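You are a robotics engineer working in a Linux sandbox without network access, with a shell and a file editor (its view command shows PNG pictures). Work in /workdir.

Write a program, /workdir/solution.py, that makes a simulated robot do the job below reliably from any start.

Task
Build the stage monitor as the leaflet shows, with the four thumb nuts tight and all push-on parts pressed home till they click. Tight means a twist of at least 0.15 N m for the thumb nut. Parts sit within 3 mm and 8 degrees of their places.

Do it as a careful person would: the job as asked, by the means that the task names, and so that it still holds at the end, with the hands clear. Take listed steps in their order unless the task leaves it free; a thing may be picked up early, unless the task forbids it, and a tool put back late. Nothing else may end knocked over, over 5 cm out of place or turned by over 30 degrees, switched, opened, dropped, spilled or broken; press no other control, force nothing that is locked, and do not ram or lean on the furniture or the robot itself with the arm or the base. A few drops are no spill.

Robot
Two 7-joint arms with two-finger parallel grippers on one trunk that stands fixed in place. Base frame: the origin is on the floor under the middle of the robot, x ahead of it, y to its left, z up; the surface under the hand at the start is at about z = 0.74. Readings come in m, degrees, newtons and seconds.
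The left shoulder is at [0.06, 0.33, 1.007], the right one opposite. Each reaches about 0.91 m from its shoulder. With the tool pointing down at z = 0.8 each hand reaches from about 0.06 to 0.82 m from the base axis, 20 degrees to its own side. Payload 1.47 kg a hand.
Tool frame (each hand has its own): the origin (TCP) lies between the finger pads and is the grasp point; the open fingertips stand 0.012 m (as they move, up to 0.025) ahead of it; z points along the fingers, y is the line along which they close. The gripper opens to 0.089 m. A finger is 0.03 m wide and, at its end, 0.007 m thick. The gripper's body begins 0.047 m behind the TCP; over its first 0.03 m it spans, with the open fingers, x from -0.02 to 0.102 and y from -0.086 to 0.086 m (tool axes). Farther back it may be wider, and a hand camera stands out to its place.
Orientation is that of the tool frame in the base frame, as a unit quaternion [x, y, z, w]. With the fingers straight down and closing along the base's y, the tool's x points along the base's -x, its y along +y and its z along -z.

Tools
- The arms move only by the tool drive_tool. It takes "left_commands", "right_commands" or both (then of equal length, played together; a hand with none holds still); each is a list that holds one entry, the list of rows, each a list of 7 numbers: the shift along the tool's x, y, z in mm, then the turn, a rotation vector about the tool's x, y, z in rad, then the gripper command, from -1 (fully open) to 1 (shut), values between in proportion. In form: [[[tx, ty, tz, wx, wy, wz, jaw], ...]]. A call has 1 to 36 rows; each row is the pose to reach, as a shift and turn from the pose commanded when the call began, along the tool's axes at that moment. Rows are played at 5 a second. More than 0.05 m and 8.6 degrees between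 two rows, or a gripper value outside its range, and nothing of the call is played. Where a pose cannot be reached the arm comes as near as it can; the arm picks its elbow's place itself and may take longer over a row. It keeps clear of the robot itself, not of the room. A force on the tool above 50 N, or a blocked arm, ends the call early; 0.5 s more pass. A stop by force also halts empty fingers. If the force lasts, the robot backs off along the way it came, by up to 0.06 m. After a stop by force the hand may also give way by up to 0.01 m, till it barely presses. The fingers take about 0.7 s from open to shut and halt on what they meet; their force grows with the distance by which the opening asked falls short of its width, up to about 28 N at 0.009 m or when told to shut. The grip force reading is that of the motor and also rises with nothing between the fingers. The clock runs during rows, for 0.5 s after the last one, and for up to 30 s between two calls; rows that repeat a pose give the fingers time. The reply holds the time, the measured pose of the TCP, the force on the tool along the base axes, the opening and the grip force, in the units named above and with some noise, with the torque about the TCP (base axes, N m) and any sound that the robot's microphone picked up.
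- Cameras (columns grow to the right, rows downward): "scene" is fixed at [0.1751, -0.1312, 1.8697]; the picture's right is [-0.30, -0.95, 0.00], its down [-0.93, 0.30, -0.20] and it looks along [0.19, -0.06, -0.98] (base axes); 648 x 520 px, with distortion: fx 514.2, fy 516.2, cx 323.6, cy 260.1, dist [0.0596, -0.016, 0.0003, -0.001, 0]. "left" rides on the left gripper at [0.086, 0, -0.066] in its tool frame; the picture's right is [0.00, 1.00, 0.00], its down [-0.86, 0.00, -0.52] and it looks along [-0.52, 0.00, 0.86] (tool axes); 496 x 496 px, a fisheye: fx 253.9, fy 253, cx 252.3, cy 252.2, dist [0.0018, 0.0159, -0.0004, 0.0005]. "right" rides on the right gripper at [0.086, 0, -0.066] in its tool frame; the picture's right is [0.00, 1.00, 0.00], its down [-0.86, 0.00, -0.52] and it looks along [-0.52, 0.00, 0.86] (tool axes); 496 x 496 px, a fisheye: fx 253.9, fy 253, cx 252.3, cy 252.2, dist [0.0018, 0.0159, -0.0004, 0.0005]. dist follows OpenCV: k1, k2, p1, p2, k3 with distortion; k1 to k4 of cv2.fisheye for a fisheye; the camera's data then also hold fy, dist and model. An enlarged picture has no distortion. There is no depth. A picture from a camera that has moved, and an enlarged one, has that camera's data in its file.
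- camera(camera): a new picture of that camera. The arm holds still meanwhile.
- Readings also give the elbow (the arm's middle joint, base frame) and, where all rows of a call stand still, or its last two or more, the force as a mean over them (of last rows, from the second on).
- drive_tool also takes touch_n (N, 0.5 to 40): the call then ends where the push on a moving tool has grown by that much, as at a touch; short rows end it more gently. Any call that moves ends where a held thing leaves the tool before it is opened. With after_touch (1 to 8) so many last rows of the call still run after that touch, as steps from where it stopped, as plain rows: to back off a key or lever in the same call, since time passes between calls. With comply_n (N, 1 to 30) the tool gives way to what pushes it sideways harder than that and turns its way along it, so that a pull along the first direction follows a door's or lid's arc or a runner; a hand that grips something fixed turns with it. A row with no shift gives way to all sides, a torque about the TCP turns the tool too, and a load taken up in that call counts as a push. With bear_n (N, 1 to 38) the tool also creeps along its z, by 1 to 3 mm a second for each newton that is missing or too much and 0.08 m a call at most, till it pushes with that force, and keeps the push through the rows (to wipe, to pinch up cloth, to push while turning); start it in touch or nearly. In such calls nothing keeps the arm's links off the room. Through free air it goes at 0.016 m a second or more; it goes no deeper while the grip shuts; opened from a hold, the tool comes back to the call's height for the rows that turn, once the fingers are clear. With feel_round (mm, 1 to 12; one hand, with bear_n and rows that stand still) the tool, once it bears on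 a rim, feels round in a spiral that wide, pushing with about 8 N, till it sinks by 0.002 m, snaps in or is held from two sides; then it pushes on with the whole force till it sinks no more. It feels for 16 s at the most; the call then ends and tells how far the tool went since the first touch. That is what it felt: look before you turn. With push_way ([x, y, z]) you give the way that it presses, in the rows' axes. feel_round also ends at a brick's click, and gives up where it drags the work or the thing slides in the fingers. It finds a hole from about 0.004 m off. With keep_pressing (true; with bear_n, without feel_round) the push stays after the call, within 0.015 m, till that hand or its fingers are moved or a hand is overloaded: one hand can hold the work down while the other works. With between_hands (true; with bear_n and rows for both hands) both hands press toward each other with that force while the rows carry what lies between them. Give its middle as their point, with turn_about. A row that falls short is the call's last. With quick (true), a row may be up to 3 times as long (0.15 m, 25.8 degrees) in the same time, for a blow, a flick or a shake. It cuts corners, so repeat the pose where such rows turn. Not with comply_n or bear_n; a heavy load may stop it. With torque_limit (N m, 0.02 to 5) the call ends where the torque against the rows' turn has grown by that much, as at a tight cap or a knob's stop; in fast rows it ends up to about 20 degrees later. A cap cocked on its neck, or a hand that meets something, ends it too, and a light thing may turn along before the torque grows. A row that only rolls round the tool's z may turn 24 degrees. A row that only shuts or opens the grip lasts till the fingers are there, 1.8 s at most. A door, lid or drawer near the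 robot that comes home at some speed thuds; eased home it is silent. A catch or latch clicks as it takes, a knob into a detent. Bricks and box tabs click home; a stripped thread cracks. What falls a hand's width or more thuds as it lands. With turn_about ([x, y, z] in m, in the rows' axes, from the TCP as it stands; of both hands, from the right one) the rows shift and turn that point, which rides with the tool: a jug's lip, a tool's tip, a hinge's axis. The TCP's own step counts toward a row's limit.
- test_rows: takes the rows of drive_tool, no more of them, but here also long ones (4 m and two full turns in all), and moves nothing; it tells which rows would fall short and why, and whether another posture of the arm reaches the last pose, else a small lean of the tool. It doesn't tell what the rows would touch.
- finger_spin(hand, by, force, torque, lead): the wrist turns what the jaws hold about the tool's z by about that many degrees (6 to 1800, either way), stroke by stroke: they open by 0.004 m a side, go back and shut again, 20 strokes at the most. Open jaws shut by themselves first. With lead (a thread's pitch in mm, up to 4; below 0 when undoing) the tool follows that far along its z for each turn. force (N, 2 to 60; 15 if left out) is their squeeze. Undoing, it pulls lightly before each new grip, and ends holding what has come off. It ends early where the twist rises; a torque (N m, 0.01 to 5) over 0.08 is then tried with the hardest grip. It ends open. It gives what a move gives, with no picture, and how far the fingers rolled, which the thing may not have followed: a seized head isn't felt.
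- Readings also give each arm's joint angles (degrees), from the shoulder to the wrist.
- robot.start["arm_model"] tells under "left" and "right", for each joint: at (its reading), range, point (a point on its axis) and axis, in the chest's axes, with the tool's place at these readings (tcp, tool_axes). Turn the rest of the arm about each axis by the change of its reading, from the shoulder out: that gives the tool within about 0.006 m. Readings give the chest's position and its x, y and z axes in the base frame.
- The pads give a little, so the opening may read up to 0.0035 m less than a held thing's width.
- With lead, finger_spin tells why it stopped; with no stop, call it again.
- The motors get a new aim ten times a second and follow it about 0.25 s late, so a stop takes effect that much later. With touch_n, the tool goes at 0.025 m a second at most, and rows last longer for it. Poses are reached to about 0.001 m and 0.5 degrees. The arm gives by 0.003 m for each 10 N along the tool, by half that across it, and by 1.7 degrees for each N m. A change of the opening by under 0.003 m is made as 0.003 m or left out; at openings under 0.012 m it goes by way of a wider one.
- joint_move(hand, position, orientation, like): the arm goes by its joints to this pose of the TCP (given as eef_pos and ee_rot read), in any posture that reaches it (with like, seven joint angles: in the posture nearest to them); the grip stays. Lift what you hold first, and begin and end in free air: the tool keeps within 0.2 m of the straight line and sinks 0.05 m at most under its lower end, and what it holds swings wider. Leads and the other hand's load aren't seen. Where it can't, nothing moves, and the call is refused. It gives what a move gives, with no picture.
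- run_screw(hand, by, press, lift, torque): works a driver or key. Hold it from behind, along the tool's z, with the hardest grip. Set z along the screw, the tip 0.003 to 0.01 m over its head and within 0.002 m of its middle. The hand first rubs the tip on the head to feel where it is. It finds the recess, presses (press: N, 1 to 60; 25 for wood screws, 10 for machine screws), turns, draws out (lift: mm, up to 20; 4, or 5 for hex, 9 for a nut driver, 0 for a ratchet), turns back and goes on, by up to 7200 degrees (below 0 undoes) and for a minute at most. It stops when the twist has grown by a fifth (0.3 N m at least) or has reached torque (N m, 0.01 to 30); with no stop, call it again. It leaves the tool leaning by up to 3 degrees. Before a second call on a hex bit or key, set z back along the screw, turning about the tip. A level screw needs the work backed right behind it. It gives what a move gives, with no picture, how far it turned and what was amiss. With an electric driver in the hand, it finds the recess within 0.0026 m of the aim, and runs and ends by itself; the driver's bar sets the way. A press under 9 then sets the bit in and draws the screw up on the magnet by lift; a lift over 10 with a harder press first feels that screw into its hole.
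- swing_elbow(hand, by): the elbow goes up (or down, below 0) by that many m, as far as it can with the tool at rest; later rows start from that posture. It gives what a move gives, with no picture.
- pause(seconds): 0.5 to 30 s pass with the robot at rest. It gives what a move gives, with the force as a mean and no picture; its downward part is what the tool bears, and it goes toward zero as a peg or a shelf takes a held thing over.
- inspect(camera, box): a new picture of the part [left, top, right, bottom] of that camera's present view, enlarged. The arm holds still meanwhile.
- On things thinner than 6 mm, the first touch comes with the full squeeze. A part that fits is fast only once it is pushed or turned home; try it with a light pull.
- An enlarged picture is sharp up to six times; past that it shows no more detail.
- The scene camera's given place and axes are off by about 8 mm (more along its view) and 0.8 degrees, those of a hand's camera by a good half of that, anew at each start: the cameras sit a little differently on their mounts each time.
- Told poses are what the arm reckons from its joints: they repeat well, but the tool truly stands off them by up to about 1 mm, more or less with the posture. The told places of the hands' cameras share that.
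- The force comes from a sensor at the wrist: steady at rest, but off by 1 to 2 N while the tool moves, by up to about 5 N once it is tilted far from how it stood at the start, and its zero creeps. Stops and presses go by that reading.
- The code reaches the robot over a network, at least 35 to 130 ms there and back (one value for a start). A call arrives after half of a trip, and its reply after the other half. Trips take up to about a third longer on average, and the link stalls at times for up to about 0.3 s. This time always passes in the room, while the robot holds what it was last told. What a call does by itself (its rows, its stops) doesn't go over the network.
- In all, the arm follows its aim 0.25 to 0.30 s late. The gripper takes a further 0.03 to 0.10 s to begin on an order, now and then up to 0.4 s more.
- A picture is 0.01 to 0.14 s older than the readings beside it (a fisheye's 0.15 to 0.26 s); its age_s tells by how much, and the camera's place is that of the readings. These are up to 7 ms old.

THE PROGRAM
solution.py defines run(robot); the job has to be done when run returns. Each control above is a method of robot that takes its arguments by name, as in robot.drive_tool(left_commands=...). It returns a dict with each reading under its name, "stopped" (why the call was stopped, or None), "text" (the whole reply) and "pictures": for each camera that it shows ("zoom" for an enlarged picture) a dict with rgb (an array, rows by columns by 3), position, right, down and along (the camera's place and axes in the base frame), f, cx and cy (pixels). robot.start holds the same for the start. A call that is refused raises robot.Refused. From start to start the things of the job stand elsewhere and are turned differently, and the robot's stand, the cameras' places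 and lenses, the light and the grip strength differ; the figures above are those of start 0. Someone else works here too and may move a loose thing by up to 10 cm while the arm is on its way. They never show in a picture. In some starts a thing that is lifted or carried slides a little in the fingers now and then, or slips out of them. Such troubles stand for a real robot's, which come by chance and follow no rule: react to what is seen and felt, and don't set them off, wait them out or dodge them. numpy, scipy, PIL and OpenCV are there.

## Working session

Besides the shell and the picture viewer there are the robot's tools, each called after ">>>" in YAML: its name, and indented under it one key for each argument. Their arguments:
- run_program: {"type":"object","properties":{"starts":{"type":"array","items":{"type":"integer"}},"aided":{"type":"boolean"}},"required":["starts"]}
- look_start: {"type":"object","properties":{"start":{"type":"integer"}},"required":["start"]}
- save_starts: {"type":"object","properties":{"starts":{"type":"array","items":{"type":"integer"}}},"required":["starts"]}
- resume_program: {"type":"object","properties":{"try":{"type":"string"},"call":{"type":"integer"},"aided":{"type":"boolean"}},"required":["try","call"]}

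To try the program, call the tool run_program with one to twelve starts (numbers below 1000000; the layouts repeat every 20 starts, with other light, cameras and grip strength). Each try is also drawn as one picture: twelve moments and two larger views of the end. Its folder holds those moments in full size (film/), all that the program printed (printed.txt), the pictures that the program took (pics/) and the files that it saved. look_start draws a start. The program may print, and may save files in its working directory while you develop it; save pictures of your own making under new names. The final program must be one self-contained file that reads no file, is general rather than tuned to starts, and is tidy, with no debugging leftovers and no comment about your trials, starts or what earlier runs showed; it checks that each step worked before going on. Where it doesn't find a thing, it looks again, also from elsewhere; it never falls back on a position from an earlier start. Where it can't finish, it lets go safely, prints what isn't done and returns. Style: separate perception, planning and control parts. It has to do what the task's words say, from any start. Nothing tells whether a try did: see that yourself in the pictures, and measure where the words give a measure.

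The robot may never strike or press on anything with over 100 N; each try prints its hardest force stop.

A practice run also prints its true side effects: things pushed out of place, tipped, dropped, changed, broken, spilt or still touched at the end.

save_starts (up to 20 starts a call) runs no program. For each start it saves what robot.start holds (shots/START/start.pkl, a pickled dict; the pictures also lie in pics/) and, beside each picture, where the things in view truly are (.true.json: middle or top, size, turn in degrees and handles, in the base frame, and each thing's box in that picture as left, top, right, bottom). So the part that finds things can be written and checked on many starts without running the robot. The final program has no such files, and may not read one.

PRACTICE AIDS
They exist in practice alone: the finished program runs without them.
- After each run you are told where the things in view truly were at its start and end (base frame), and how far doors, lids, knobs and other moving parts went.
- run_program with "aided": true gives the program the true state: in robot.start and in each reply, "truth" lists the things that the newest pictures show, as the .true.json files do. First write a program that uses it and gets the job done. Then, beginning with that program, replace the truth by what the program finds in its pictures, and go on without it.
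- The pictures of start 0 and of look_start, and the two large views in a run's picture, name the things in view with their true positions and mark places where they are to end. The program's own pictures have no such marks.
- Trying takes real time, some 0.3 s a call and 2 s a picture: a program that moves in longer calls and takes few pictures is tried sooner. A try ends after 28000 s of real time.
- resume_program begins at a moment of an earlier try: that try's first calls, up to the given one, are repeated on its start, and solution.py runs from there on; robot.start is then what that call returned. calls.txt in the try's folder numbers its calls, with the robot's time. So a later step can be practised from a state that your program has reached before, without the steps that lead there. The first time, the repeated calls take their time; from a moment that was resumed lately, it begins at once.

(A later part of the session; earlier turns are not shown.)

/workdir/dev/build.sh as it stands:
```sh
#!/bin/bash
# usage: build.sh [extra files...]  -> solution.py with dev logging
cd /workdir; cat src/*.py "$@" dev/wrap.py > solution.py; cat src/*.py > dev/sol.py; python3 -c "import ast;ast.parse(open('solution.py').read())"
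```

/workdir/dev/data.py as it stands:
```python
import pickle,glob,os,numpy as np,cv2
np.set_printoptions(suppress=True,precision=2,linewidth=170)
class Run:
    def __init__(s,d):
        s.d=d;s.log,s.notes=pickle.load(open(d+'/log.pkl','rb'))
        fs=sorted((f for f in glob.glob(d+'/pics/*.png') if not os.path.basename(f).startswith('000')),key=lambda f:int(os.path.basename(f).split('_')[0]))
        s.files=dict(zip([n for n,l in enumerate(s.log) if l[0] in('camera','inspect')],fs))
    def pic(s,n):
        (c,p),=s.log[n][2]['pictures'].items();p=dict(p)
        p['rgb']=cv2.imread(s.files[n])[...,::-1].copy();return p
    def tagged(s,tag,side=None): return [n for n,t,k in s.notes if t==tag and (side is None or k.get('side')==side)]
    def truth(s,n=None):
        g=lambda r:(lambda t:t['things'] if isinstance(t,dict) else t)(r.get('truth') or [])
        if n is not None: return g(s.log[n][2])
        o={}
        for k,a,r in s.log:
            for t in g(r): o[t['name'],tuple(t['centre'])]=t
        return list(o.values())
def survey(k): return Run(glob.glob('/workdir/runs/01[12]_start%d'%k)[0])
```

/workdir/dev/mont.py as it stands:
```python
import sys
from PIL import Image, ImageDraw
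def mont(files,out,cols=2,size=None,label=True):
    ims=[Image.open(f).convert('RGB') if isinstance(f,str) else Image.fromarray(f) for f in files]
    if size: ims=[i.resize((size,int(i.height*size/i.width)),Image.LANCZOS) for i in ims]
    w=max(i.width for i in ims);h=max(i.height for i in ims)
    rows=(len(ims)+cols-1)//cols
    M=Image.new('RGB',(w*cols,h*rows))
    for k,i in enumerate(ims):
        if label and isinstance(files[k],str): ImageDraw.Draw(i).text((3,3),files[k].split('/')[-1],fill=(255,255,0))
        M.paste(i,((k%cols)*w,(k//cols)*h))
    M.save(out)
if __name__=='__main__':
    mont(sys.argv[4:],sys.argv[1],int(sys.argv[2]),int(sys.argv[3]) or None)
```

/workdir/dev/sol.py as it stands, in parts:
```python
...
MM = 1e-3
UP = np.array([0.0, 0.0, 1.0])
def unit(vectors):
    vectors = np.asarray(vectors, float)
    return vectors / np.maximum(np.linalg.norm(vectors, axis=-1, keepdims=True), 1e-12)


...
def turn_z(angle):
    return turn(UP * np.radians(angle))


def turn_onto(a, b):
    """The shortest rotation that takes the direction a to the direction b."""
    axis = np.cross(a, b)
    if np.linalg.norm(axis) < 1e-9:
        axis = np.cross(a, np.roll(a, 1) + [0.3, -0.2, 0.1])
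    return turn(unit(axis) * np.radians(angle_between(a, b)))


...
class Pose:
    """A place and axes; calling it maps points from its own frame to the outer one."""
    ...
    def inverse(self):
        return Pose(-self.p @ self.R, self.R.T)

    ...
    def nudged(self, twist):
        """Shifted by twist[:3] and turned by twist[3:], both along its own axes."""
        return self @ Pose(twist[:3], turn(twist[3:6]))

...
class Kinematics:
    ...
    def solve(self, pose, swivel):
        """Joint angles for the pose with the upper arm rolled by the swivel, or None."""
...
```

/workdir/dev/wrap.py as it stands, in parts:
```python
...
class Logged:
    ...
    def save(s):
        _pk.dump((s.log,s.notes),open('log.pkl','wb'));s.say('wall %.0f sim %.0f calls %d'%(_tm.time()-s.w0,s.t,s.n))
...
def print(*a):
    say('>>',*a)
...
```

View /tmp/m.png

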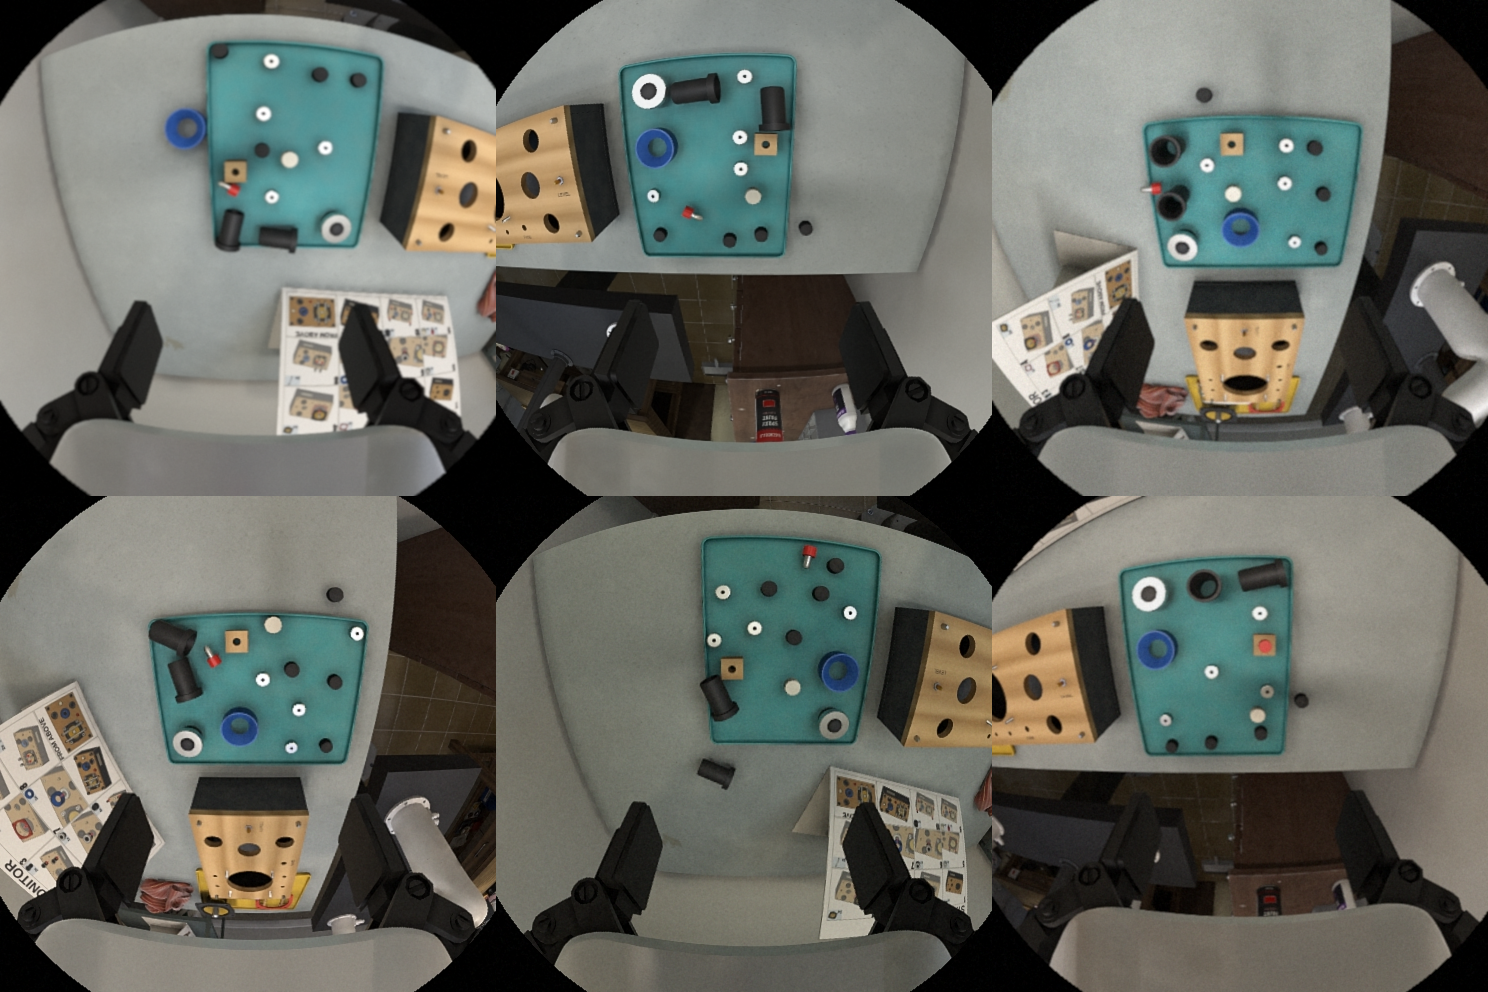

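```bash
cd /workdir; cat > src/b_things.py <<'E'
# ======================================================================================
# The things of the job
# ======================================================================================

TABLE = 0.74
CABINET_TOP = TABLE + 0.1
WOOD = np.array([195.0, 155.0, 105.0])  # pictures are balanced so that the baffle has this colour


def share(rgb, weights):
    """A weighted sum of the channels, free of brightness."""
    return rgb @ np.float32(weights) / (rgb.sum(-1) + 30)


# Each tone turns colours into a number that is high on a material; 0.1 is a faint step.
def woody(rgb):
    return rgb @ np.float32([1, 0, -0.5]) / 120


def not_woody(rgb):
    return -woody(rgb)


def ring(radius, z, x=0, y=0, count=48):
    """Points of a level circle; all shapes are given in millimetres."""
    a = np.linspace(0, 2 * np.pi, count, endpoint=False)
    return np.c_[x + radius * np.cos(a), y + radius * np.sin(a), np.full(count, z)] * MM


def drum(*profile):
    """A convex body of revolution through (radius, height) pairs."""
    return np.vstack([ring(radius, z) for radius, z in profile])


def block(xs, ys, zs):
    return np.array(list(itertools.product(xs, ys, zs))) * MM


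@dataclass
class Patch:
    """A union of convex pieces whose outline shows in a tone."""
    tone: object
    pieces: list


HOLES = [(0, 62, 49), (0, -60, 20.5), (-62, -82, 16.2), (62, -82, 16.2), (-66, -14, 5.2),
         (-72, 39, 4.2), (-72, 85, 4.2), (72, 39, 4.2), (72, 85, 4.2)]
BAFFLE = [Patch(woody, [block((-95, 95), (-150, 150), (0,))]),
          *(Patch(not_woody, [ring(r, 0, x, y)]) for x, y, r in HOLES)]

FULL_GAP = 0.0889
CAMERA_MOUNT = Pose((0.0864, 0, -0.066),
                    np.transpose([(0, 1, 0), (-0.8559, 0, -0.5171), (-0.5171, 0, 0.8559)]))


def fingertip(gap):
    """How far the fingertips stand ahead of the TCP; they swing on 55 mm links."""
    return np.sqrt(0.055 ** 2 - (gap / 2 - 0.009) ** 2) - 0.03


def finger_pieces(gap):
    """Convex pieces that cover both fingers, in the tool's frame."""
    y, z = gap / 2 / MM, fingertip(gap) / MM
    pad = np.vstack([block((-15, 15), (y, y + 7), (z,)), block((-15, 15), (y, y + 13), (z - 45,))])
    links = np.vstack([block((-17, 17), (y, y + 28), (z - 38,)),
                       block((-19, 19), (5, max(y + 28, 52)), (-50,))])
    return [piece * (1, side, 1) for piece in (pad, links) for side in (1, -1)]


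E
cat > src/c1_view.py <<'E'
# ======================================================================================
# Perception
# ======================================================================================

class View:
    """One picture of a hand's camera, with the lens and the fingers that show in it."""

    def __init__(self, picture, gap, mount=np.zeros(6), gains=np.ones(3)):
        axes = np.transpose([picture["right"], picture["down"], picture["along"]])
        told = Pose(picture["position"], Rotation.from_matrix(axes).as_matrix())
        self.tool = told @ CAMERA_MOUNT.inverse()
        self.camera = told.nudged(mount)
        self.gap, self.gains, self.rgb = gap, np.float32(gains), picture["rgb"]
        self.focal = np.array([picture["f"], picture.get("fy", picture["f"])])
        self.centre = np.array([picture["cx"], picture["cy"]])
        self.fisheye = picture["dist"] if picture.get("model") == "fisheye" else None

    def pixels(self, points):
        """Where points given in the camera's frame appear."""
        if self.fisheye is None:
            return points[..., :2] / np.maximum(points[..., 2:], 1e-6) * self.focal + self.centre
        radius = np.maximum(np.hypot(points[..., 0], points[..., 1]), 1e-9)
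        angle = np.arctan2(radius, points[..., 2])
        bent = angle * np.polyval([*self.fisheye[::-1], 1], angle ** 2)
        return points[..., :2] * (bent / radius)[..., None] * self.focal + self.centre

    def project(self, points):
        return self.pixels(self.camera.local(points))

    def colours(self, pixels):
        """Balanced colours at a 2-D array of pixels."""
        return cv2.remap(self.rgb, np.float32(pixels), None, cv2.INTER_LINEAR) * self.gains

    def frames(self, pixels):
        """Which pixels lie in the picture."""
        inside = ((pixels > 1) & (pixels < np.array(self.rgb.shape[1::-1]) - 2)).all(-1)
        if self.fisheye is not None:
            inside &= np.linalg.norm((pixels - self.centre) / self.focal, axis=-1) < 1.05
        return inside

    def unhidden(self, points, margin=1.5 * MM):
        """Which points, given in the camera's frame, are clear of the hand itself."""
        to_camera = self.camera.inverse() @ self.tool
        flat = points[..., :2] / np.maximum(points[..., 2:], 1e-6)
        clear = flat[..., 1] < 0.7
        for piece in map(to_camera, finger_pieces(self.gap)):
            clear &= beyond_hull(piece[:, :2] / piece[:, 2:], flat) > margin / 0.11
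        return clear


def beyond_hull(corners, points):
    """About how far 2-D points lie outside the convex hull of corners; below 0 within it."""
    hull = corners[cv2.convexHull(np.float32(corners), returnPoints=False)[:, 0]]
    normals = unit(np.roll(hull, -1, 0) - hull) @ [[0, -1], [1, 0]]
    return (points @ normals.T - (hull * normals).sum(1)).max(-1)


def outline(pieces, eye, spacing):
    """Points on the silhouette of convex pieces, and the outward direction at each."""
    middle = np.vstack(pieces).mean(0)
    sight = Pose(eye, turn_onto(UP, unit(middle - eye)))
    step = spacing / np.linalg.norm(middle - eye)

    def flatten(points):
        local = sight.local(points)
        return local[:, :2] / np.maximum(local[:, 2:], 1e-3)

    flats, found = [flatten(piece) for piece in pieces], []
    for piece, flat in zip(pieces, flats):
        order = cv2.convexHull(np.float32(flat), returnPoints=False)[:, 0]
        order = np.r_[order, order[0]]
        sides = np.diff(flat[order], axis=0)
        run = np.r_[0, np.cumsum(np.linalg.norm(sides, axis=1))]
        count = int(np.clip(run[-1] / step, 16, 120))
        at = (np.arange(count) + 0.5) * run[-1] / count
        points = np.transpose([np.interp(at, run, column) for column in piece[order].T])
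        side = np.searchsorted(run, at) - 1
        normals = unit(sides[side]) @ [[0, -1], [1, 0]]
        outside = flatten(points) + normals * step * 0.4
        keep = np.ones(count, bool)
        for other in flats:
            if other is not flat:
                keep &= beyond_hull(other, outside) > 0
        outward = unit(np.cross(points - eye, np.diff(piece[order], axis=0)[side]))
        outward *= np.sign((outward * (normals @ sight.R.T[:2])).sum(1))[:, None]
        found.append(np.c_[points, outward][keep])
    found = np.vstack(found)
    return found[:, :3], found[:, 3:]


class Edges:
    """The edges that a view shows near the outlines of patches that stand at a given pose."""

    def __init__(self, view, patches, seen, reach):
        self.view = view
        found = [self.search(patch, seen, reach) for patch in patches]
        self.points, self.normals, self.levels, self.found = map(np.concatenate, zip(*found))

    def search(self, patch, seen, reach):
        view = self.view
        points, outward = outline(patch.pieces, seen.inverse().p, 1.2 * MM)
        here, outward = seen(points), outward @ seen.R.T
        pixels = view.pixels(here)
        across = (view.pixels(here + outward * 1e-4) - pixels) / 1e-4
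        keep = view.frames(pixels) & view.unhidden(here)
        points, pixels, across = points[keep], pixels[keep], across[keep]
        if not len(points):
            return points, pixels, np.zeros(0), np.zeros(0, bool)
        along = view.pixels(here[keep] + np.cross(unit(here), outward)[keep] * 1e-4) - pixels
        normals = unit(along) @ [[0, -1], [1, 0]]
        normals /= (normals * across).sum(1)[:, None]
        pixel = 1 / np.median(np.linalg.norm(across, axis=1))
        step = max(0.6 * pixel, reach / 16)
        reach = max(reach, 2.5 * pixel)
        offsets = np.arange(-reach - 3 * step, reach + 3.5 * step, step)
        probes = pixels[:, None] + offsets[:, None] * across[:, None]
        rgb = sum(view.colours(probes + k * unit(along)[:, None]) for k in (-1.5, 0, 1.5)) / 3
        rgb = ndimage.gaussian_filter1d(rgb, 1.3, axis=1, mode="nearest")
        if patch.tone:
            drop = -np.gradient(patch.tone(rgb), axis=1) * 4
        else:
            drop = np.linalg.norm(np.gradient(np.log(rgb + 20), axis=1), axis=-1) * 2
        inner = drop[:, 1:-1]
        peaks = (inner >= drop[:, :-2]) & (inner > drop[:, 2:]) & (inner > 0.06)
        peaks &= view.frames(probes[:, 1:-1])
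        merit = peaks * inner / (1 + (offsets[1:-1] / reach) ** 2 * 2)
        best, rows = merit.argmax(1) + 1, np.arange(len(points))
        before, top, after = (drop[rows, best + k] for k in (-1, 0, 1))
        shift = 0.5 * (before - after) / np.minimum(before - 2 * top + after, -1e-9)
        levels = (pixels * normals).sum(1) + offsets[best] + np.clip(shift, -1, 1) * step
        return points, normals, levels, peaks.any(1)

    def misses(self, seen):
        """How far each outline point lies outside its edge; a miss of 1 m where it has none."""
        pixels = self.view.pixels(seen(self.points))
        return np.where(self.found, (pixels * self.normals).sum(1) - self.levels, 1.0)


def fit_outlines(patches, views, place, spread, reach):
    """Finds the x for which place(view, x), a pose in the camera's frame, fits all views.

    spread holds how far each entry of x may be from 0. Gives x and, for each view, the
    share of the visible outline that lies on an edge.
    """
    spread = np.array(spread, float)
    x, moves = np.zeros(len(spread)), np.diag(spread)[spread > 0]
    reaches = [reach]
    while reaches[-1] > 1.3 * MM or len(reaches) < 3:
        reaches.append(max(reaches[-1] * 0.6, 1.2 * MM))
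    for reach in reaches:
        edges = [Edges(view, patches, place(view, x), reach) for view in views]

        def misses(x):
            return np.concatenate([e.misses(place(e.view, x)) for e in edges])

        miss = misses(x)
        J = np.transpose([(misses(x + move * 1e-3) - miss) * 1e3 for move in moves])
        so_far, step = x[spread > 0] / spread[spread > 0], np.zeros(len(moves))
        for scale in reach * np.array([1, 0.5, 0.3, 0.2, 0.2]):
            weights = (miss < 0.5) / (1 + ((miss + J @ step) / scale) ** 2) ** 2 / (5 * scale) ** 2
            step = -np.linalg.solve(J.T * weights @ J + np.eye(len(moves)),
                                    J.T * weights @ miss + so_far)
        x = x + step @ moves
    fits = [abs(e.misses(place(e.view, x))) < 0.7 * MM for e in edges]
    return x, np.array([fit.sum() / max(len(fit), 20) for fit in fits])


def fit_pose(patches, views, guess, spread, reach):
    """The pose near the guess that fits the views; spread is in mm and degrees, own axes."""
    spread = np.r_[np.array(spread[:3]) * MM, np.radians(spread[3:])]
    x, support = fit_outlines(patches, views,
                              lambda view, x: view.camera.inverse() @ guess.nudged(x),
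                              spread, reach)
    return guess.nudged(x), support


def calibrate(views, cabinet, spread):
    """The camera's offset on its mount, and the cabinet's pose, from views at several headings."""
    def place(view, x):
        return view.camera.nudged(x[:6]).inverse() @ cabinet.nudged(x[6:])

    spreads = [0.01] * 3 + [0.02] * 3 + [spread, spread, 0, 0, 0, spread * 10]
    x, support = fit_outlines(BAFFLE, views, place, spreads, 14 * MM)
    return x[:6], cabinet.nudged(x[6:]), support


def colour_gains(view, cabinet):
    """Channel gains that give the baffle its usual colour."""
    points = cabinet(block(np.arange(-85, 86, 5), np.arange(-40, 6, 5), (0,)))
    pixels = view.project(points[view.unhidden(view.camera.local(points), 0.005)])
    return WOOD / np.median(view.colours(pixels[None])[0], axis=0)


E
cat > dev/draw.py <<'E'
from sol import *
def overlay(v,patches,pose,fingers=False,up=1):
    im=np.clip(v.rgb*v.gains,0,255).astype(np.uint8)
    im=cv2.resize(im,None,fx=up,fy=up,interpolation=cv2.INTER_CUBIC)
    def dots(uv,c):
        for p in (uv+.5)*up-.5:
            if abs(p).max()<5000: cv2.circle(im,tuple(np.round(p*16).astype(int)),10,c,-1,cv2.LINE_AA,4)
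    for p in patches:
        P,_=outline(p.pieces,pose.local(v.camera.p),.0012);q=v.camera.local(pose(P));ok=v.unhidden(q)
        dots(v.pixels(q[ok]),(255,0,255))
    if fingers:
        P,_=outline(finger_pieces(v.gap),v.tool.local(v.camera.p),.002);dots(v.project(v.tool(P)),(255,255,0))
    return im
E
dev/build.sh; cd dev; cat > t_cal.py <<'E'
from data import *
from draw import *
import time
out={}
for k in range(20):
    r=survey(k);c=[kw['c'] for n,t,kw in r.notes if t=='cab'][0];o={}
    for side in('right','left'):
        V=[View(r.pic(n),.0889) for n in r.tagged('calib',side)];Z=[View(r.pic(n),.0889) for n in r.tagged('calibz',side)]
        t=time.time();m,cab,s=calibrate(V[:4],Pose([*c,.84]),.01);t=time.time()-t
        m2,cab2,s2=calibrate(Z,Pose([*c,.84]),.01)
        g=colour_gains(View(r.pic(r.tagged('calib',side)[0]),.0889,m),cab)
        print(k,side[0],m2[:3]*1e3,'d',(m-m2)[:3]*1e3,np.degrees(m-m2)[3:],'cab',cab2.p[:2]*1e3,'%.2f'%cab2.heading,(cab.p-cab2.p)[:2]*1e3,'%.2f %.2f'%(s.min(),s2.mean()),'%.1f'%t) if k%2==0 else 0
        o[side]=(m2,cab2.p,cab2.R,g)
    out[k]=o
pickle.dump(out,open('cal.pkl','wb'))
print(np.array([(o['left'][1]-o['right'][1])[:2]*1e3 for o in out.values()]).T)
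E
python3 t_cal.py
```

```text
0 r [ 2.02 -0.68 -2.11] d [-0.58 -0.89 -0.99] [-0.31  0.16  0.24] cab [ 440.27 -205.61] -0.14 [ 0.01 -0.11] 0.53 0.90 0.4
0 l [-0.69 -2.97 10.07] d [-0.49 -0.11 -0.48] [-0.14  0.33 -0.45] cab [ 440.87 -205.48] -0.57 [ 0.02 -0.06] 0.84 0.94 0.3
2 r [3.44 1.09 6.51] d [-0.95  0.25 -0.39] [-0.06  0.27  0.  ] cab [ 440.08 -205.45] -0.27 [ 0.19 -0.02] 0.74 0.95 0.4
2 l [0.99 1.87 5.16] d [-0.18 -0.12 -0.53] [-0.15  0.16 -0.1 ] cab [ 439.61 -205.58] -0.73 [-0.03  0.05] 0.90 0.96 0.4
4 r [ 2.42  3.61 -6.06] d [-0.1  -0.89 -1.03] [-0.3   0.13 -0.  ] cab [ 439.84 -255.01] -0.39 [ 0.  -0.2] 0.73 0.92 0.3
4 l [ 0.36 -2.26 -2.81] d [-0.86 -0.19 -0.61] [-0.17  0.4  -0.36] cab [ 440.49 -255.33] -0.40 [ 0.01 -0.02] 0.85 0.95 0.3
6 r [-0.84 -2.32 -7.86] d [ 0.04 -1.16 -1.06] [-0.4   0.06  0.08] cab [ 539.16 -255.14] 0.29 [-0.17 -0.17] 0.54 0.90 0.3
6 l [2.7  1.91 2.42] d [-0.41 -0.37 -0.62] [-0.26  0.2  -0.07] cab [ 539.26 -254.97] -0.80 [0.1  0.14] 0.59 0.95 0.3
8 r [-3.62  4.64  3.16] d [ 0.   -0.18 -0.51] [-0.16  0.12 -0.1 ] cab [ 439.97 -154.46] -0.38 [-0.05 -0.11] 0.88 0.94 0.3
8 l [-3.74 -1.06  5.21] d [ 0.21 -0.2  -0.52] [-0.17 -0.03  0.22] cab [ 440.71 -153.93] 0.47 [-0.01 -0.08] 0.85 0.95 0.3
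10 r [-0.66  2.37  4.85] d [ 0.13 -0.67 -0.84] [-0.27  0.    0.21] cab [ 490.03 -204.39] 0.52 [ 0.03 -0.16] 0.69 0.91 0.3
10 l [-3.44  8.56 -2.77] d [-0.05 -0.14 -0.52] [-0.15 -0.    0.26] cab [ 490.11 -204.84] 0.16 [-0.   -0.09] 0.89 0.96 0.3
12 r [ 4.12  1.36 -3.85] d [-0.4   0.01 -0.46] [-0.11  0.24 -0.14] cab [ 441.05 -205.02] -0.01 [-0.02 -0.06] 0.93 0.96 0.3
12 l [ 1.69 -0.41  5.18] d [-0.36 -0.05 -0.53] [-0.13  0.19 -0.09] cab [ 440.52 -204.59] -0.22 [-0.03  0.02] 0.89 0.95 0.3
14 r [0.99 0.18 2.5 ] d [-0.49  0.05 -0.36] [-0.09  0.17  0.04] cab [ 439.88 -204.48] -0.11 [ 0.06 -0.05] 0.80 0.94 0.3
14 l [ 0.35 -0.3   0.41] d [-0.66 -0.25 -0.49] [-0.18  0.3  -0.19] cab [ 439.1  -204.94] -0.36 [-0.04 -0.09] 0.86 0.95 0.3
16 r [-0.23  0.57  1.67] d [-0.2   0.03 -0.51] [-0.11  0.13 -0.02] cab [ 440.19 -204.73] 0.43 [0.01 0.02] 0.84 0.95 0.3
16 l [-0.92 -2.53  6.64] d [-0.5  -0.6  -0.82] [-0.28  0.26 -0.18] cab [ 439.89 -205.52] -0.09 [-0.01 -0.02] 0.78 0.94 0.3
18 r [-3.14 -0.5   7.61] d [-0.45  0.11 -0.42] [-0.08  0.21 -0.06] cab [ 489.79 -254.98] 0.03 [ 0.1  -0.14] 0.81 0.96 0.3
18 l [-5.78  1.27 -5.8 ] d [-0.05 -0.08 -0.59] [-0.16  0.11 -0.06] cab [ 489.72 -254.98] -0.24 [-0.01 -0.09] 0.84 0.95 0.3
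[[ 0.6   0.42 -0.47  0.31  0.65  0.92  0.1   0.31  0.75 -0.25  0.08 -0.64 -0.54 -0.52 -0.78 -0.3  -0.31 -0.39 -0.07  0.  ]
 [ 0.12  0.04 -0.13 -0.4  -0.32 -0.23  0.17  0.03  0.53  0.45 -0.46 -0.06  0.43 -0.11 -0.46 -0.02 -0.79 -0.41 -0.    0.03]]
```

```bash
cd /workdir/dev; python3 - <<'E'
import pickle,numpy as np
for d in('006','008'):
    A,L=pickle.load(open(f'../runs/{d}_start12/log.pkl','rb'))
    print(d,[(i,l['tag'],len(l['zooms'])) for i,l in enumerate(A)]);print([(i,l['tag'],len(l['zooms'])) for i,l in enumerate(L)])
E
```

```text
006 [(0, 'stud', 1), (1, 'stud', 1), (2, 'pin', 1), (3, 'pin', 1), (4, 'shaft', 1), (5, 'shaft', 1), (6, 'tweeter', 1), (7, 'tweeter', 1), (8, 'port', 1), (9, 'port', 1), (10, 'horn', 1), (11, 'horn', 1), (12, 'nut', 1), (13, 'nut', 1), (14, 'bumper', 1), (15, 'bumper', 1), (16, 'knob', 1), (17, 'knob', 1), (18, 'block', 1), (19, 'block', 1), (20, 'fuse', 1), (21, 'fuse', 1)]
[(0, 'cab', 1), (1, 'cab', 1), (2, 'cab', 1), (3, 'cab', 1), (4, 'gasket', 1), (5, 'gasket', 1), (6, 'woofer', 1), (7, 'woofer', 1), (8, 'bar', 1), (9, 'bar', 1), (10, 'leg', 1), (11, 'leg', 1), (12, 'bar', 1)]
008 [(0, 'port', 1), (1, 'portin', 1), (2, 'portdone', 1), (3, 'port', 1), (4, 'portin', 1), (5, 'portdone', 1), (6, 'nut', 1), (7, 'nutin', 1), (8, 'nutdone', 1), (9, 'tweeter', 1), (10, 'tweeterin', 1), (11, 'tweeterdone', 1), (12, 'horn', 1), (13, 'hornin', 1), (14, 'horndone', 1), (15, 'knob', 1), (16, 'knobin', 1), (17, 'knobdone', 1), (18, 'bumper', 1), (19, 'bumperin', 1), (20, 'bumperdone', 1)]
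[(0, 'gasket', 1), (1, 'gasketin', 1), (2, 'gasketdone', 1), (3, 'woofer', 1), (4, 'wooferin', 1), (5, 'wooferdone', 1), (6, 'bar', 1), (7, 'barin', 1), (8, 'bardone', 1)]
```

```bash
cd /workdir/dev; python3 - <<'E'
import pickle,numpy as np
from mont import mont
A,L=pickle.load(open('../runs/006_start12/log.pkl','rb'))
B,M=pickle.load(open('../runs/008_start12/log.pkl','rb'))
z=lambda l:l['zooms'][0]['rgb']
mont([z(A[i]) for i in (7,9,11,13,15,17,21)]+[z(L[i]) for i in (5,7,11)]+[z(B[i]) for i in (0,6,9,12,15,18)]+[z(M[i]) for i in (0,3,6,8)],'/tmp/m.png',5,310)
E
```

```text
(no output)
```

View /tmp/m.png

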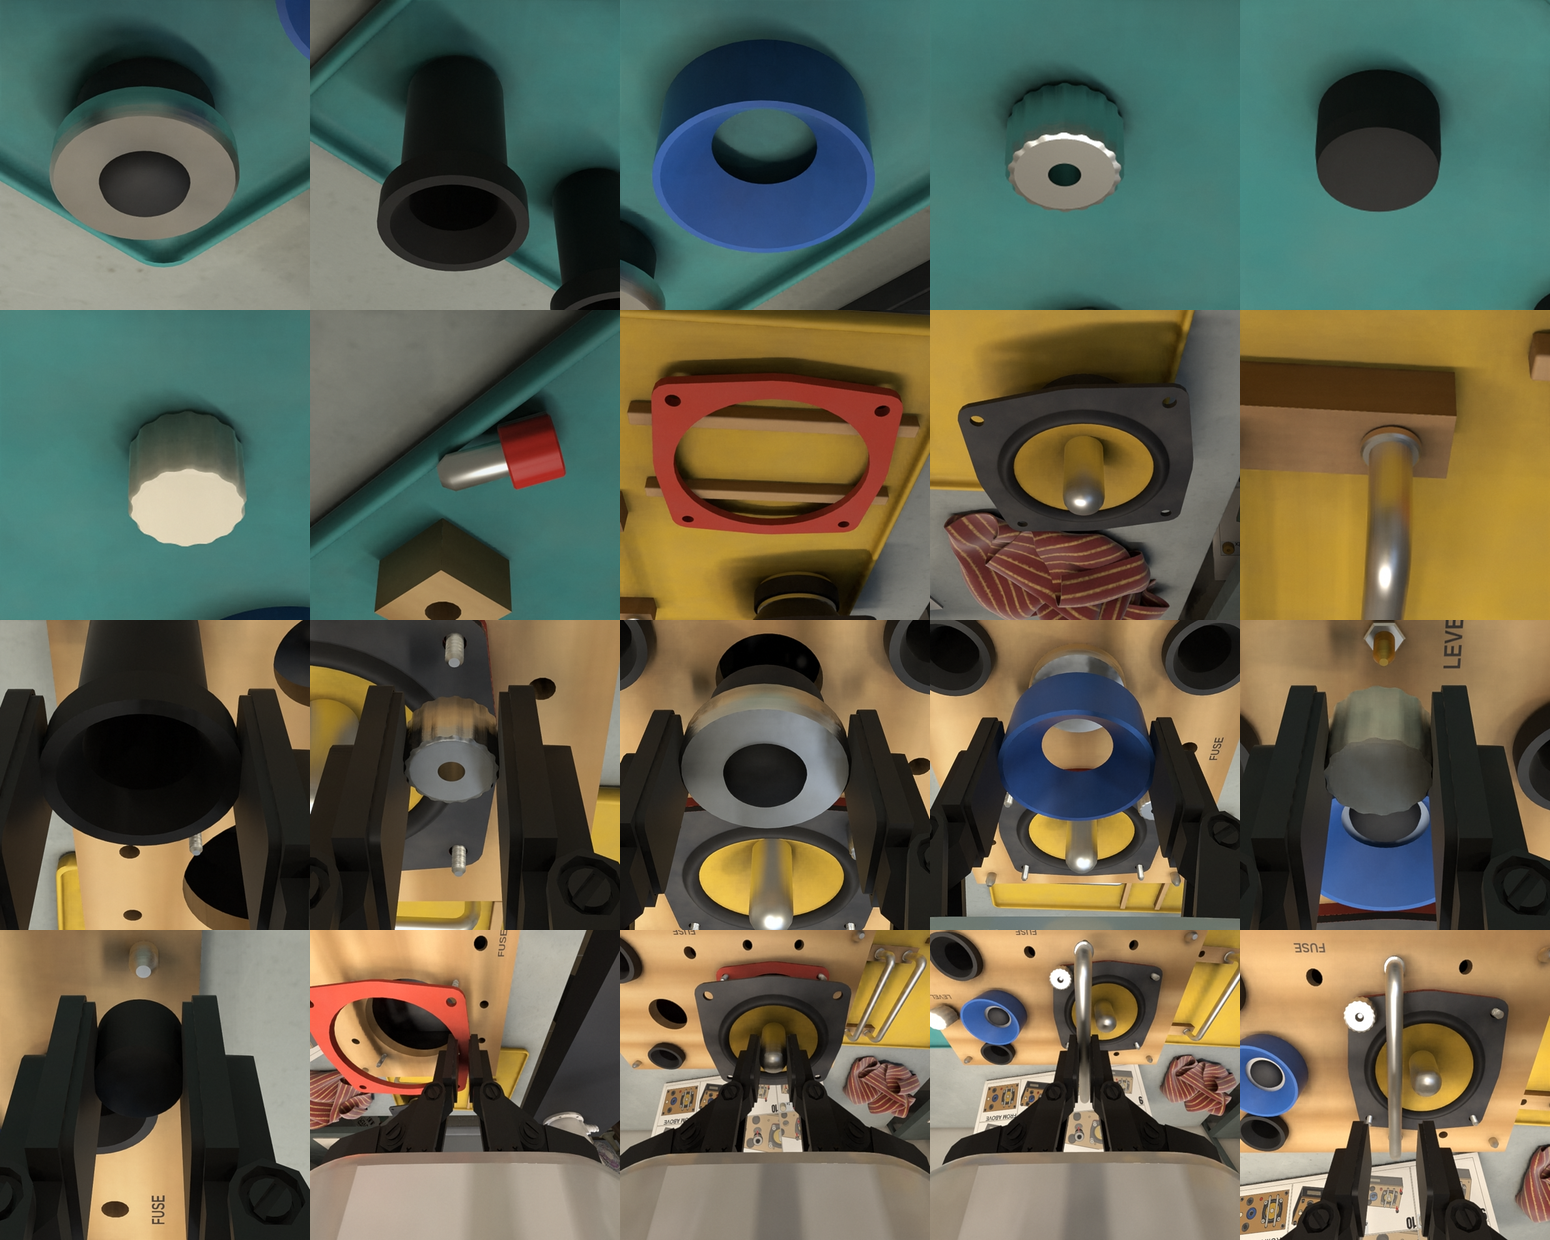

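```bash
cd /workdir; python3 - <<'E'
s=open('src/b_things.py').read()
s=s.replace('''def ring(radius''','''def dark(rgb):
    return -np.log(rgb.max(-1) + 15) / 2


def bright(rgb):
    return np.log(rgb.min(-1) + 15) / 2


def blue(rgb):
    return share(rgb, (0, -1.5, 1.5))


def red(rgb):
    return share(rgb, (1.3, -1.6, 0.3))


def not_red(rgb):
    return -red(rgb)


def yellow(rgb):
    return share(rgb, (0.5, 1, -1.5))


def ring(radius''',1)
s=s.replace('''    """A union of convex pieces whose outline shows in a tone."""
    tone: object
    pieces: list
''','''    """A union of convex pieces whose outline shows in a tone, or with None in any contrast."""
    tone: object
    pieces: list
    behind: tuple = ()
''')
open('src/b_things.py','w').write(s)
s=open('src/c1_view.py').read()
s=s.replace('def outline(pieces, eye, spacing):','def outline(pieces, eye, spacing, behind=()):')
s=s.replace("flats, found = [flatten(piece) for piece in pieces], []","flats, found = [flatten(piece) for piece in (*pieces, *behind)], []")
s=s.replace("seen.inverse().p, 1.2 * MM)","seen.inverse().p, 1.2 * MM, patch.behind)")
open('src/c1_view.py','w').write(s)
E
sed -i 's/pose.local(v.camera.p),.0012)/pose.local(v.camera.p),.0012,p.behind)/' dev/draw.py; dev/build.sh; cd dev; cat > t_dims.py <<'E'
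from data import *
from draw import *
from mont import mont
A,L=pickle.load(open('../runs/006_start12/log.pkl','rb'))
cal=pickle.load(open('cal.pkl','rb'))[12]
mr=np.r_[np.array([3.86,1.0,-3.9])*1e-3,np.radians([-.11,-.22,.13])];ml=cal['left'][0]
def VV(l,idx,m): return [View(l[i]['zooms'][0],.0889,m) for i in idx]
def plate(z,a,b): return np.vstack([ring(a,z),*(ring(b,z,x,y) for x in(-45,45) for y in(-45,45))])
def rod(a,b,r):
    a,b=np.array(a)*MM,np.array(b)*MM;c=ring(r,0,count=16)@turn_onto(UP,unit(b-a)).T;return np.vstack([c+a,c+b])
def bar(r,h,b,c,cz):
    path=[(72,0,cz)]+[(72-b+b*np.cos(t),0,h-b+b*np.sin(t)) for t in np.linspace(0,np.pi/2,4)]
    path=path+[(-x,y,z) for x,y,z in path[::-1]]
    return [Patch(None,[rod(p,q,r) for p,q in zip(path,path[1:])]+[rod((x,0,cz-2),(x,0,cz),c) for x in(-72,72)])]
M=dict(
 tweeter=(VV(A,(6,7),mr),(.5375,-.4454,.745),0,lambda r,h,rb,hb,rd,hd:[Patch(None,[ring(r,h)]),Patch(dark,[drum((rd,h),(rd*.87,h+hd*.4),(rd*.5,h+hd*.83),(.5,h+hd))]),Patch(dark,[drum((rb,0),(rb,hb))],[drum((25.5,hb-1),(25.5,h))])],[24.5,26.5,20,17,12,8]),
 port=(VV(A,(8,9),mr),(.5376,-.5255,.745),0,lambda r,R,h0,h,rb:[Patch(dark,[drum((rb,0),(r,3),(r,h0)),drum((R,h0),(R,h))])],[16,21,48,57,15]),
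 horn=(VV(A,(10,11),mr),(.4554,-.4456,.745),0,lambda r,R,h:[Patch(blue,[drum((r,0),(R,h))])],[29,29,22]),
 nut=(VV(A,(12,13),mr),(.475,-.545,.745),0,lambda r,h,R,rh:[Patch(None,[ring(r,h)]),Patch(None,[ring(rh,h)]),Patch(None,[drum((R,0),(R,h-1),(r,h))])],[9,12.5,10.2,2.9]),
 bumper=(VV(A,(14,15),mr),(.386,-.485,.745),0,lambda r,R,h:[Patch(dark,[drum((r,0),(R,h))])],[11,11,14]),
 knob=(VV(A,(16,17),mr),(.4154,-.5225,.745),0,lambda r,R,h:[Patch(bright,[ring(R,h)]),Patch(None,[drum((r,0),(R,h))])],[11.3,11,16]),
 gasket=(VV(L,(4,5),ml),(.347,.154,.753),-94,lambda a,b,r,rh,h:[Patch(red,[np.vstack([plate(0,a,b),plate(h,a,b)])]),Patch(not_red,[ring(r,h)]),*(Patch(dark,[ring(rh,h,x,y)]) for x in(-45,45) for y in(-45,45))],[57,9,48,3.3,5]),
 woofer=(VV(L,(6,7),ml),(.509,.172,.745),-173,lambda a,b,r,z,h:[Patch(dark,[np.vstack([plate(h-3,a,b),plate(h,a,b)])]),Patch(yellow,[ring(r,z)]),*(Patch(None,[ring(3.3,h,x,y)]) for x in(-45,45) for y in(-45,45))],[57,9,36,49,49]),
 bar=(VV(L,(8,9,10,11,12),ml),(.458,.005,.748),-4,bar,[4.8,41,12,7,13]))
ims=[]
for k,(V,p,yaw,f,d) in M.items():
    pose=Pose(p,turn_z(yaw));d=np.array(d,float);sp=(5,5,0,0,0,3 if yaw else 0)
    if k=='bumper':
        pose=max((Pose([*q,.745]) for q in((.31,-.43),(.322,-.469),(.31,-.542),(.386,-.485))),key=lambda P:-np.abs(V[0].project(P.p)-248).sum())
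    if k=='nut':
        pose=max((Pose([*q,.745]) for q in((.475,-.545),(.282,-.506),(.371,-.571))),key=lambda P:-np.abs(V[0].project(P.p)-248).sum())
    def score(d):
        P,s=fit_pose(f(*d),V,pose,sp,.002)
        m=np.concatenate([Edges(v,f(*d),v.camera.inverse()@P,.0012).misses(v.camera.inverse()@P) for v in V])
        return np.mean(1/(1+(m/.0003)**2)),P,s
    pose,_=fit_pose(f(*d),V,pose,sp,.005)
    for st in(1,1,.5,.25):
        for i in range(len(d)):
            d=max((d+np.eye(len(d))[i]*st*j for j in(0,-1,1)),key=lambda e:score(e)[0])
        pose=score(d)[1]
    sc,pose,s=score(d);print(k,d,'%.2f'%sc,s,pose.p*1e3,'%.1f'%pose.heading)
    ims.append(overlay(V[1],f(*d),pose))
B,_=pickle.load(open('../runs/008_start12/log.pkl','rb'))
for i,g in((6,.0207),(12,.058)): ims.append(overlay(View(B[i]['pic'],g,mr),[],pose,True))
ims.append(overlay(View(A[0]['pic'],.0889,mr),[],pose,True))
mont(ims,'/tmp/m.png',4,390)
E
time python3 t_dims.py
```

```text
tweeter [24.5  25.25 18.5  14.5  12.    7.5 ] 0.57 [1.   0.43] [ 537.63 -445.45  745.  ] 0.0
port [16.   20.5  48.5  56.25 15.75] 0.69 [0.42 1.  ] [ 537.68 -525.41  745.  ] 0.0
horn [28.75 29.   24.25] 0.89 [1.   0.96] [ 455.51 -445.57  745.  ] 0.0
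nut [ 9.75 11.5   9.95  2.65] 0.68 [1.   0.96] [ 371.7  -571.44  745.  ] 0.0
bumper [11.5  10.   13.75] 0.83 [1.   0.91] [ 310.83 -542.6   745.  ] 0.0
knob [11.55 11.5  16.5 ] 0.67 [1.   0.98] [ 415.52 -522.56  745.  ] 0.0
gasket [59.   9.  48.   3.3  5. ] 0.72 [1.  0.8] [347.63 153.71 753.  ] -94.4
woofer [58.5   8.75 38.25 49.75 50.  ] 0.79 [0.98 0.83] [508.25 172.21 745.  ] -173.6
bar [ 5.05 41.25 11.75  6.75 12.75] 0.62 [0.9  0.81 0.05 0.   0.91] [457.95   5.67 748.  ] -4.4
real	0m25.762s
user	0m25.531s
sys	0m0.135s
```

View /tmp/m.png

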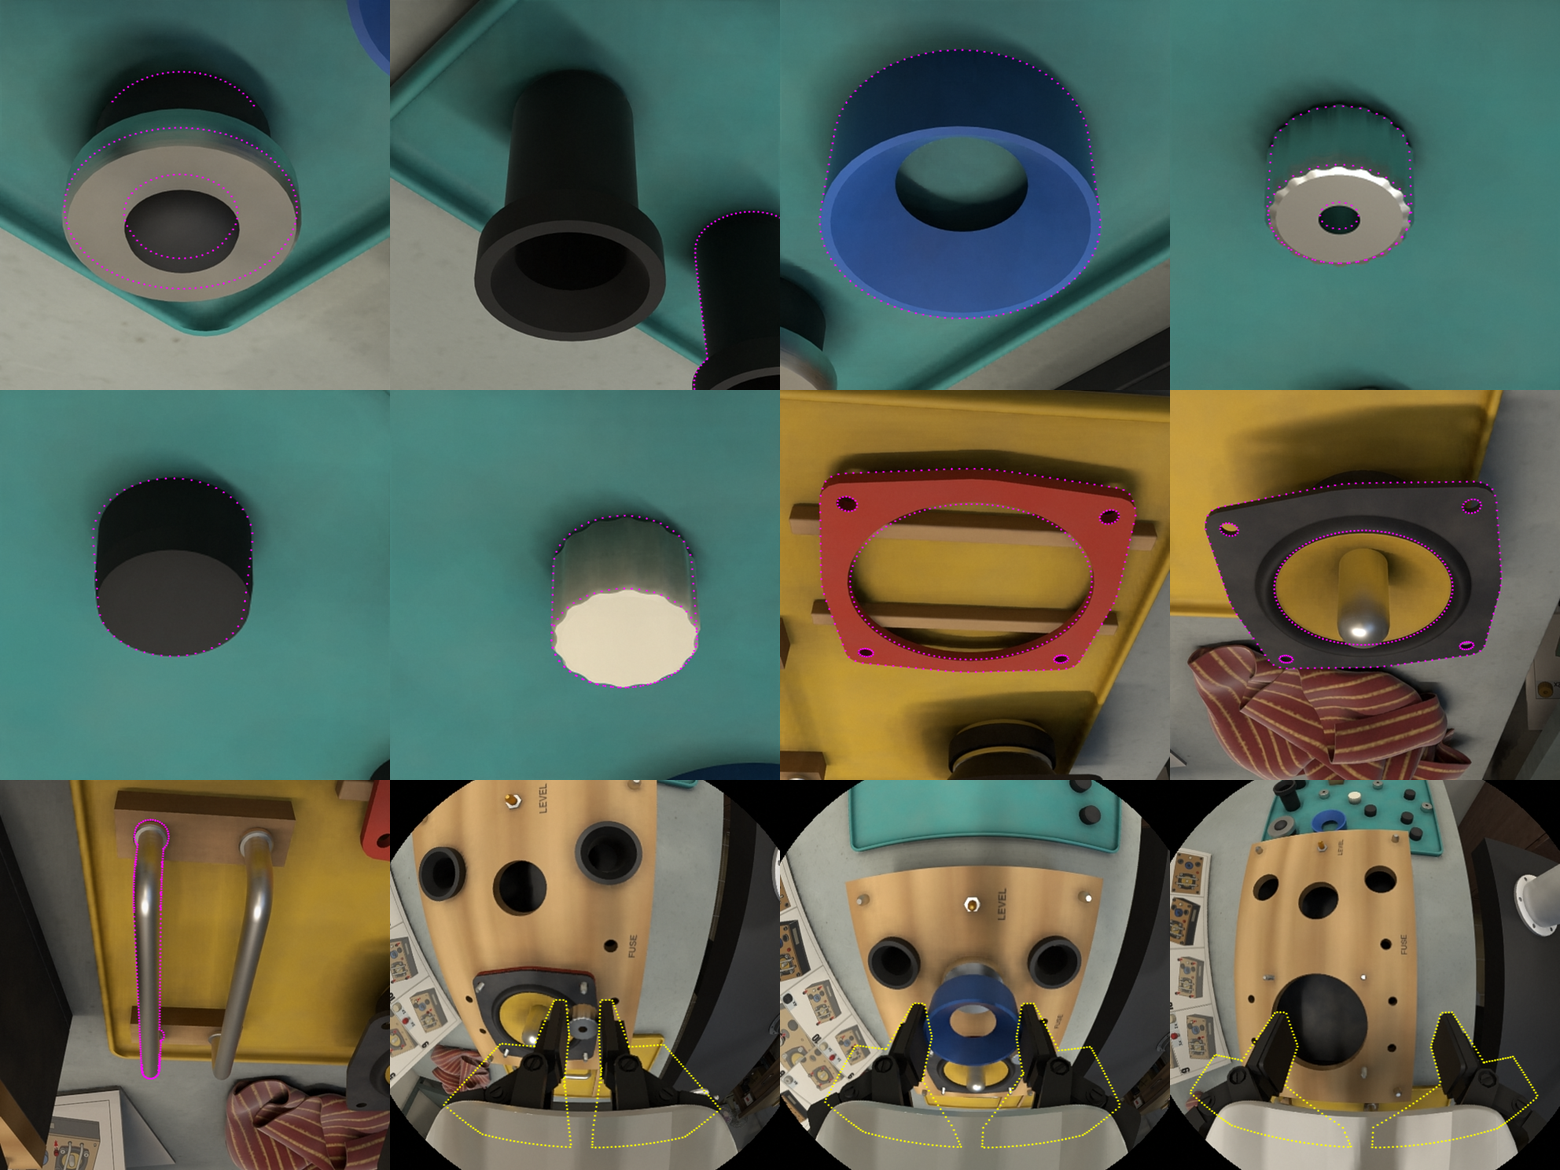

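```bash
cd /workdir/dev; python3 - <<'E'
s=open('t_dims.py').read()
s=s.replace("[24.5,26.5,20,17,12,8]","[23.5,30.5,20,20,12,4.5]").replace("(.5376,-.5255,.745)","(.5376,-.6005,.745)")
s=s.replace("lambda r,R,h:[Patch(dark,[drum((r,0),(R,h))])],[11,11,14]","lambda r,R,h,m,hm:[Patch(dark,[drum((r,0),(m,hm),(R,h))]),Patch(None,[ring(R,h)])],[10.5,10.5,14,11,7]")
s=s.replace("ims=[]","M={k:M[k] for k in('tweeter','port','bumper')}\nM['fuse']=(VV(A,(20,21),mr),(0.41716,-0.6382,0.75744),0,lambda R,h0,h,r,rt:[Patch(red,[drum((R,h0),(R,h))]),Patch(None,[drum((rt,0),(r,3),(r,h0))],[drum((R+.5,h0-.5),(R+.5,h))])],[8.5,18,32,5,3])\nims=[]")
s=s.replace("    if k=='bumper':","    if k=='fuse': pose=Pose(p,turn_onto(UP,unit(np.array([0.3899,-0.62153,0.75397])-p)));sp=(5,5,5,10,10,0)\n    if k=='bumper':")
s=s[:s.index("B,_=pickle")]+"mont(ims,'/tmp/m.png',4,350)\n"
open('t_dims2.py','w').write(s)
E
python3 t_dims2.py
cat > t_mos.py <<'E'
from data import *
from draw import *
from mont import mont
cal=pickle.load(open('cal.pkl','rb'))
def views(k,side,j):
    r=survey(k);m,p,R,g=cal[k][side];n=r.tagged('survey',side)[j];cnt=9 if side=='right' else 4
    return [View(r.pic(i),.0889,m,g) for i in range(n,n+cnt+1)],Pose(p,R)
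E
python3 - <<'E'
from t_mos import *
from PIL import Image
ims=[]
for k in (0,2,6,17):
    o=[]
    for side,j,y0,y1 in(('left',0,.58,.0),('right',0,0,-.62)):
        V,cab=views(k,side,j);v=V[0]
        x,y=np.meshgrid(np.arange(.42,-.26,-.0016),np.arange(y0,y1,-.0016),indexing='ij')
        o.append(v.colours(v.project(np.dstack([x+cab.p[0],y+cab.p[1],x*0+.745]))))
    ims.append(np.clip(np.hstack(o),0,255).astype(np.uint8))
mont(ims,'/tmp/n.png',2)
a,b=Image.open('/tmp/m.png'),Image.open('/tmp/n.png');M=Image.new('RGB',(max(a.width,b.width),a.height+b.height));M.paste(a);M.paste(b,(0,a.height));M.save('/tmp/m.png')
E
```

```text
tweeter [23.75 29.75 18.5  17.5  12.    6.25] 0.83 [1.   0.95] [ 537.47 -445.31  745.  ] 0.0
port [16.   21.   49.25 58.25 15.5 ] 0.77 [1.   0.94] [ 537.69 -600.48  745.  ] 0.0
bumper [11.25 10.75 13.25 11.    8.75] 0.86 [1. 1.] [ 310.64 -542.41  745.  ] 0.0
fuse [ 8.5  18.25 32.    5.    3.  ] 0.79 [0.89 0.98] [ 417.52 -638.2   757.8 ] 69.6
```

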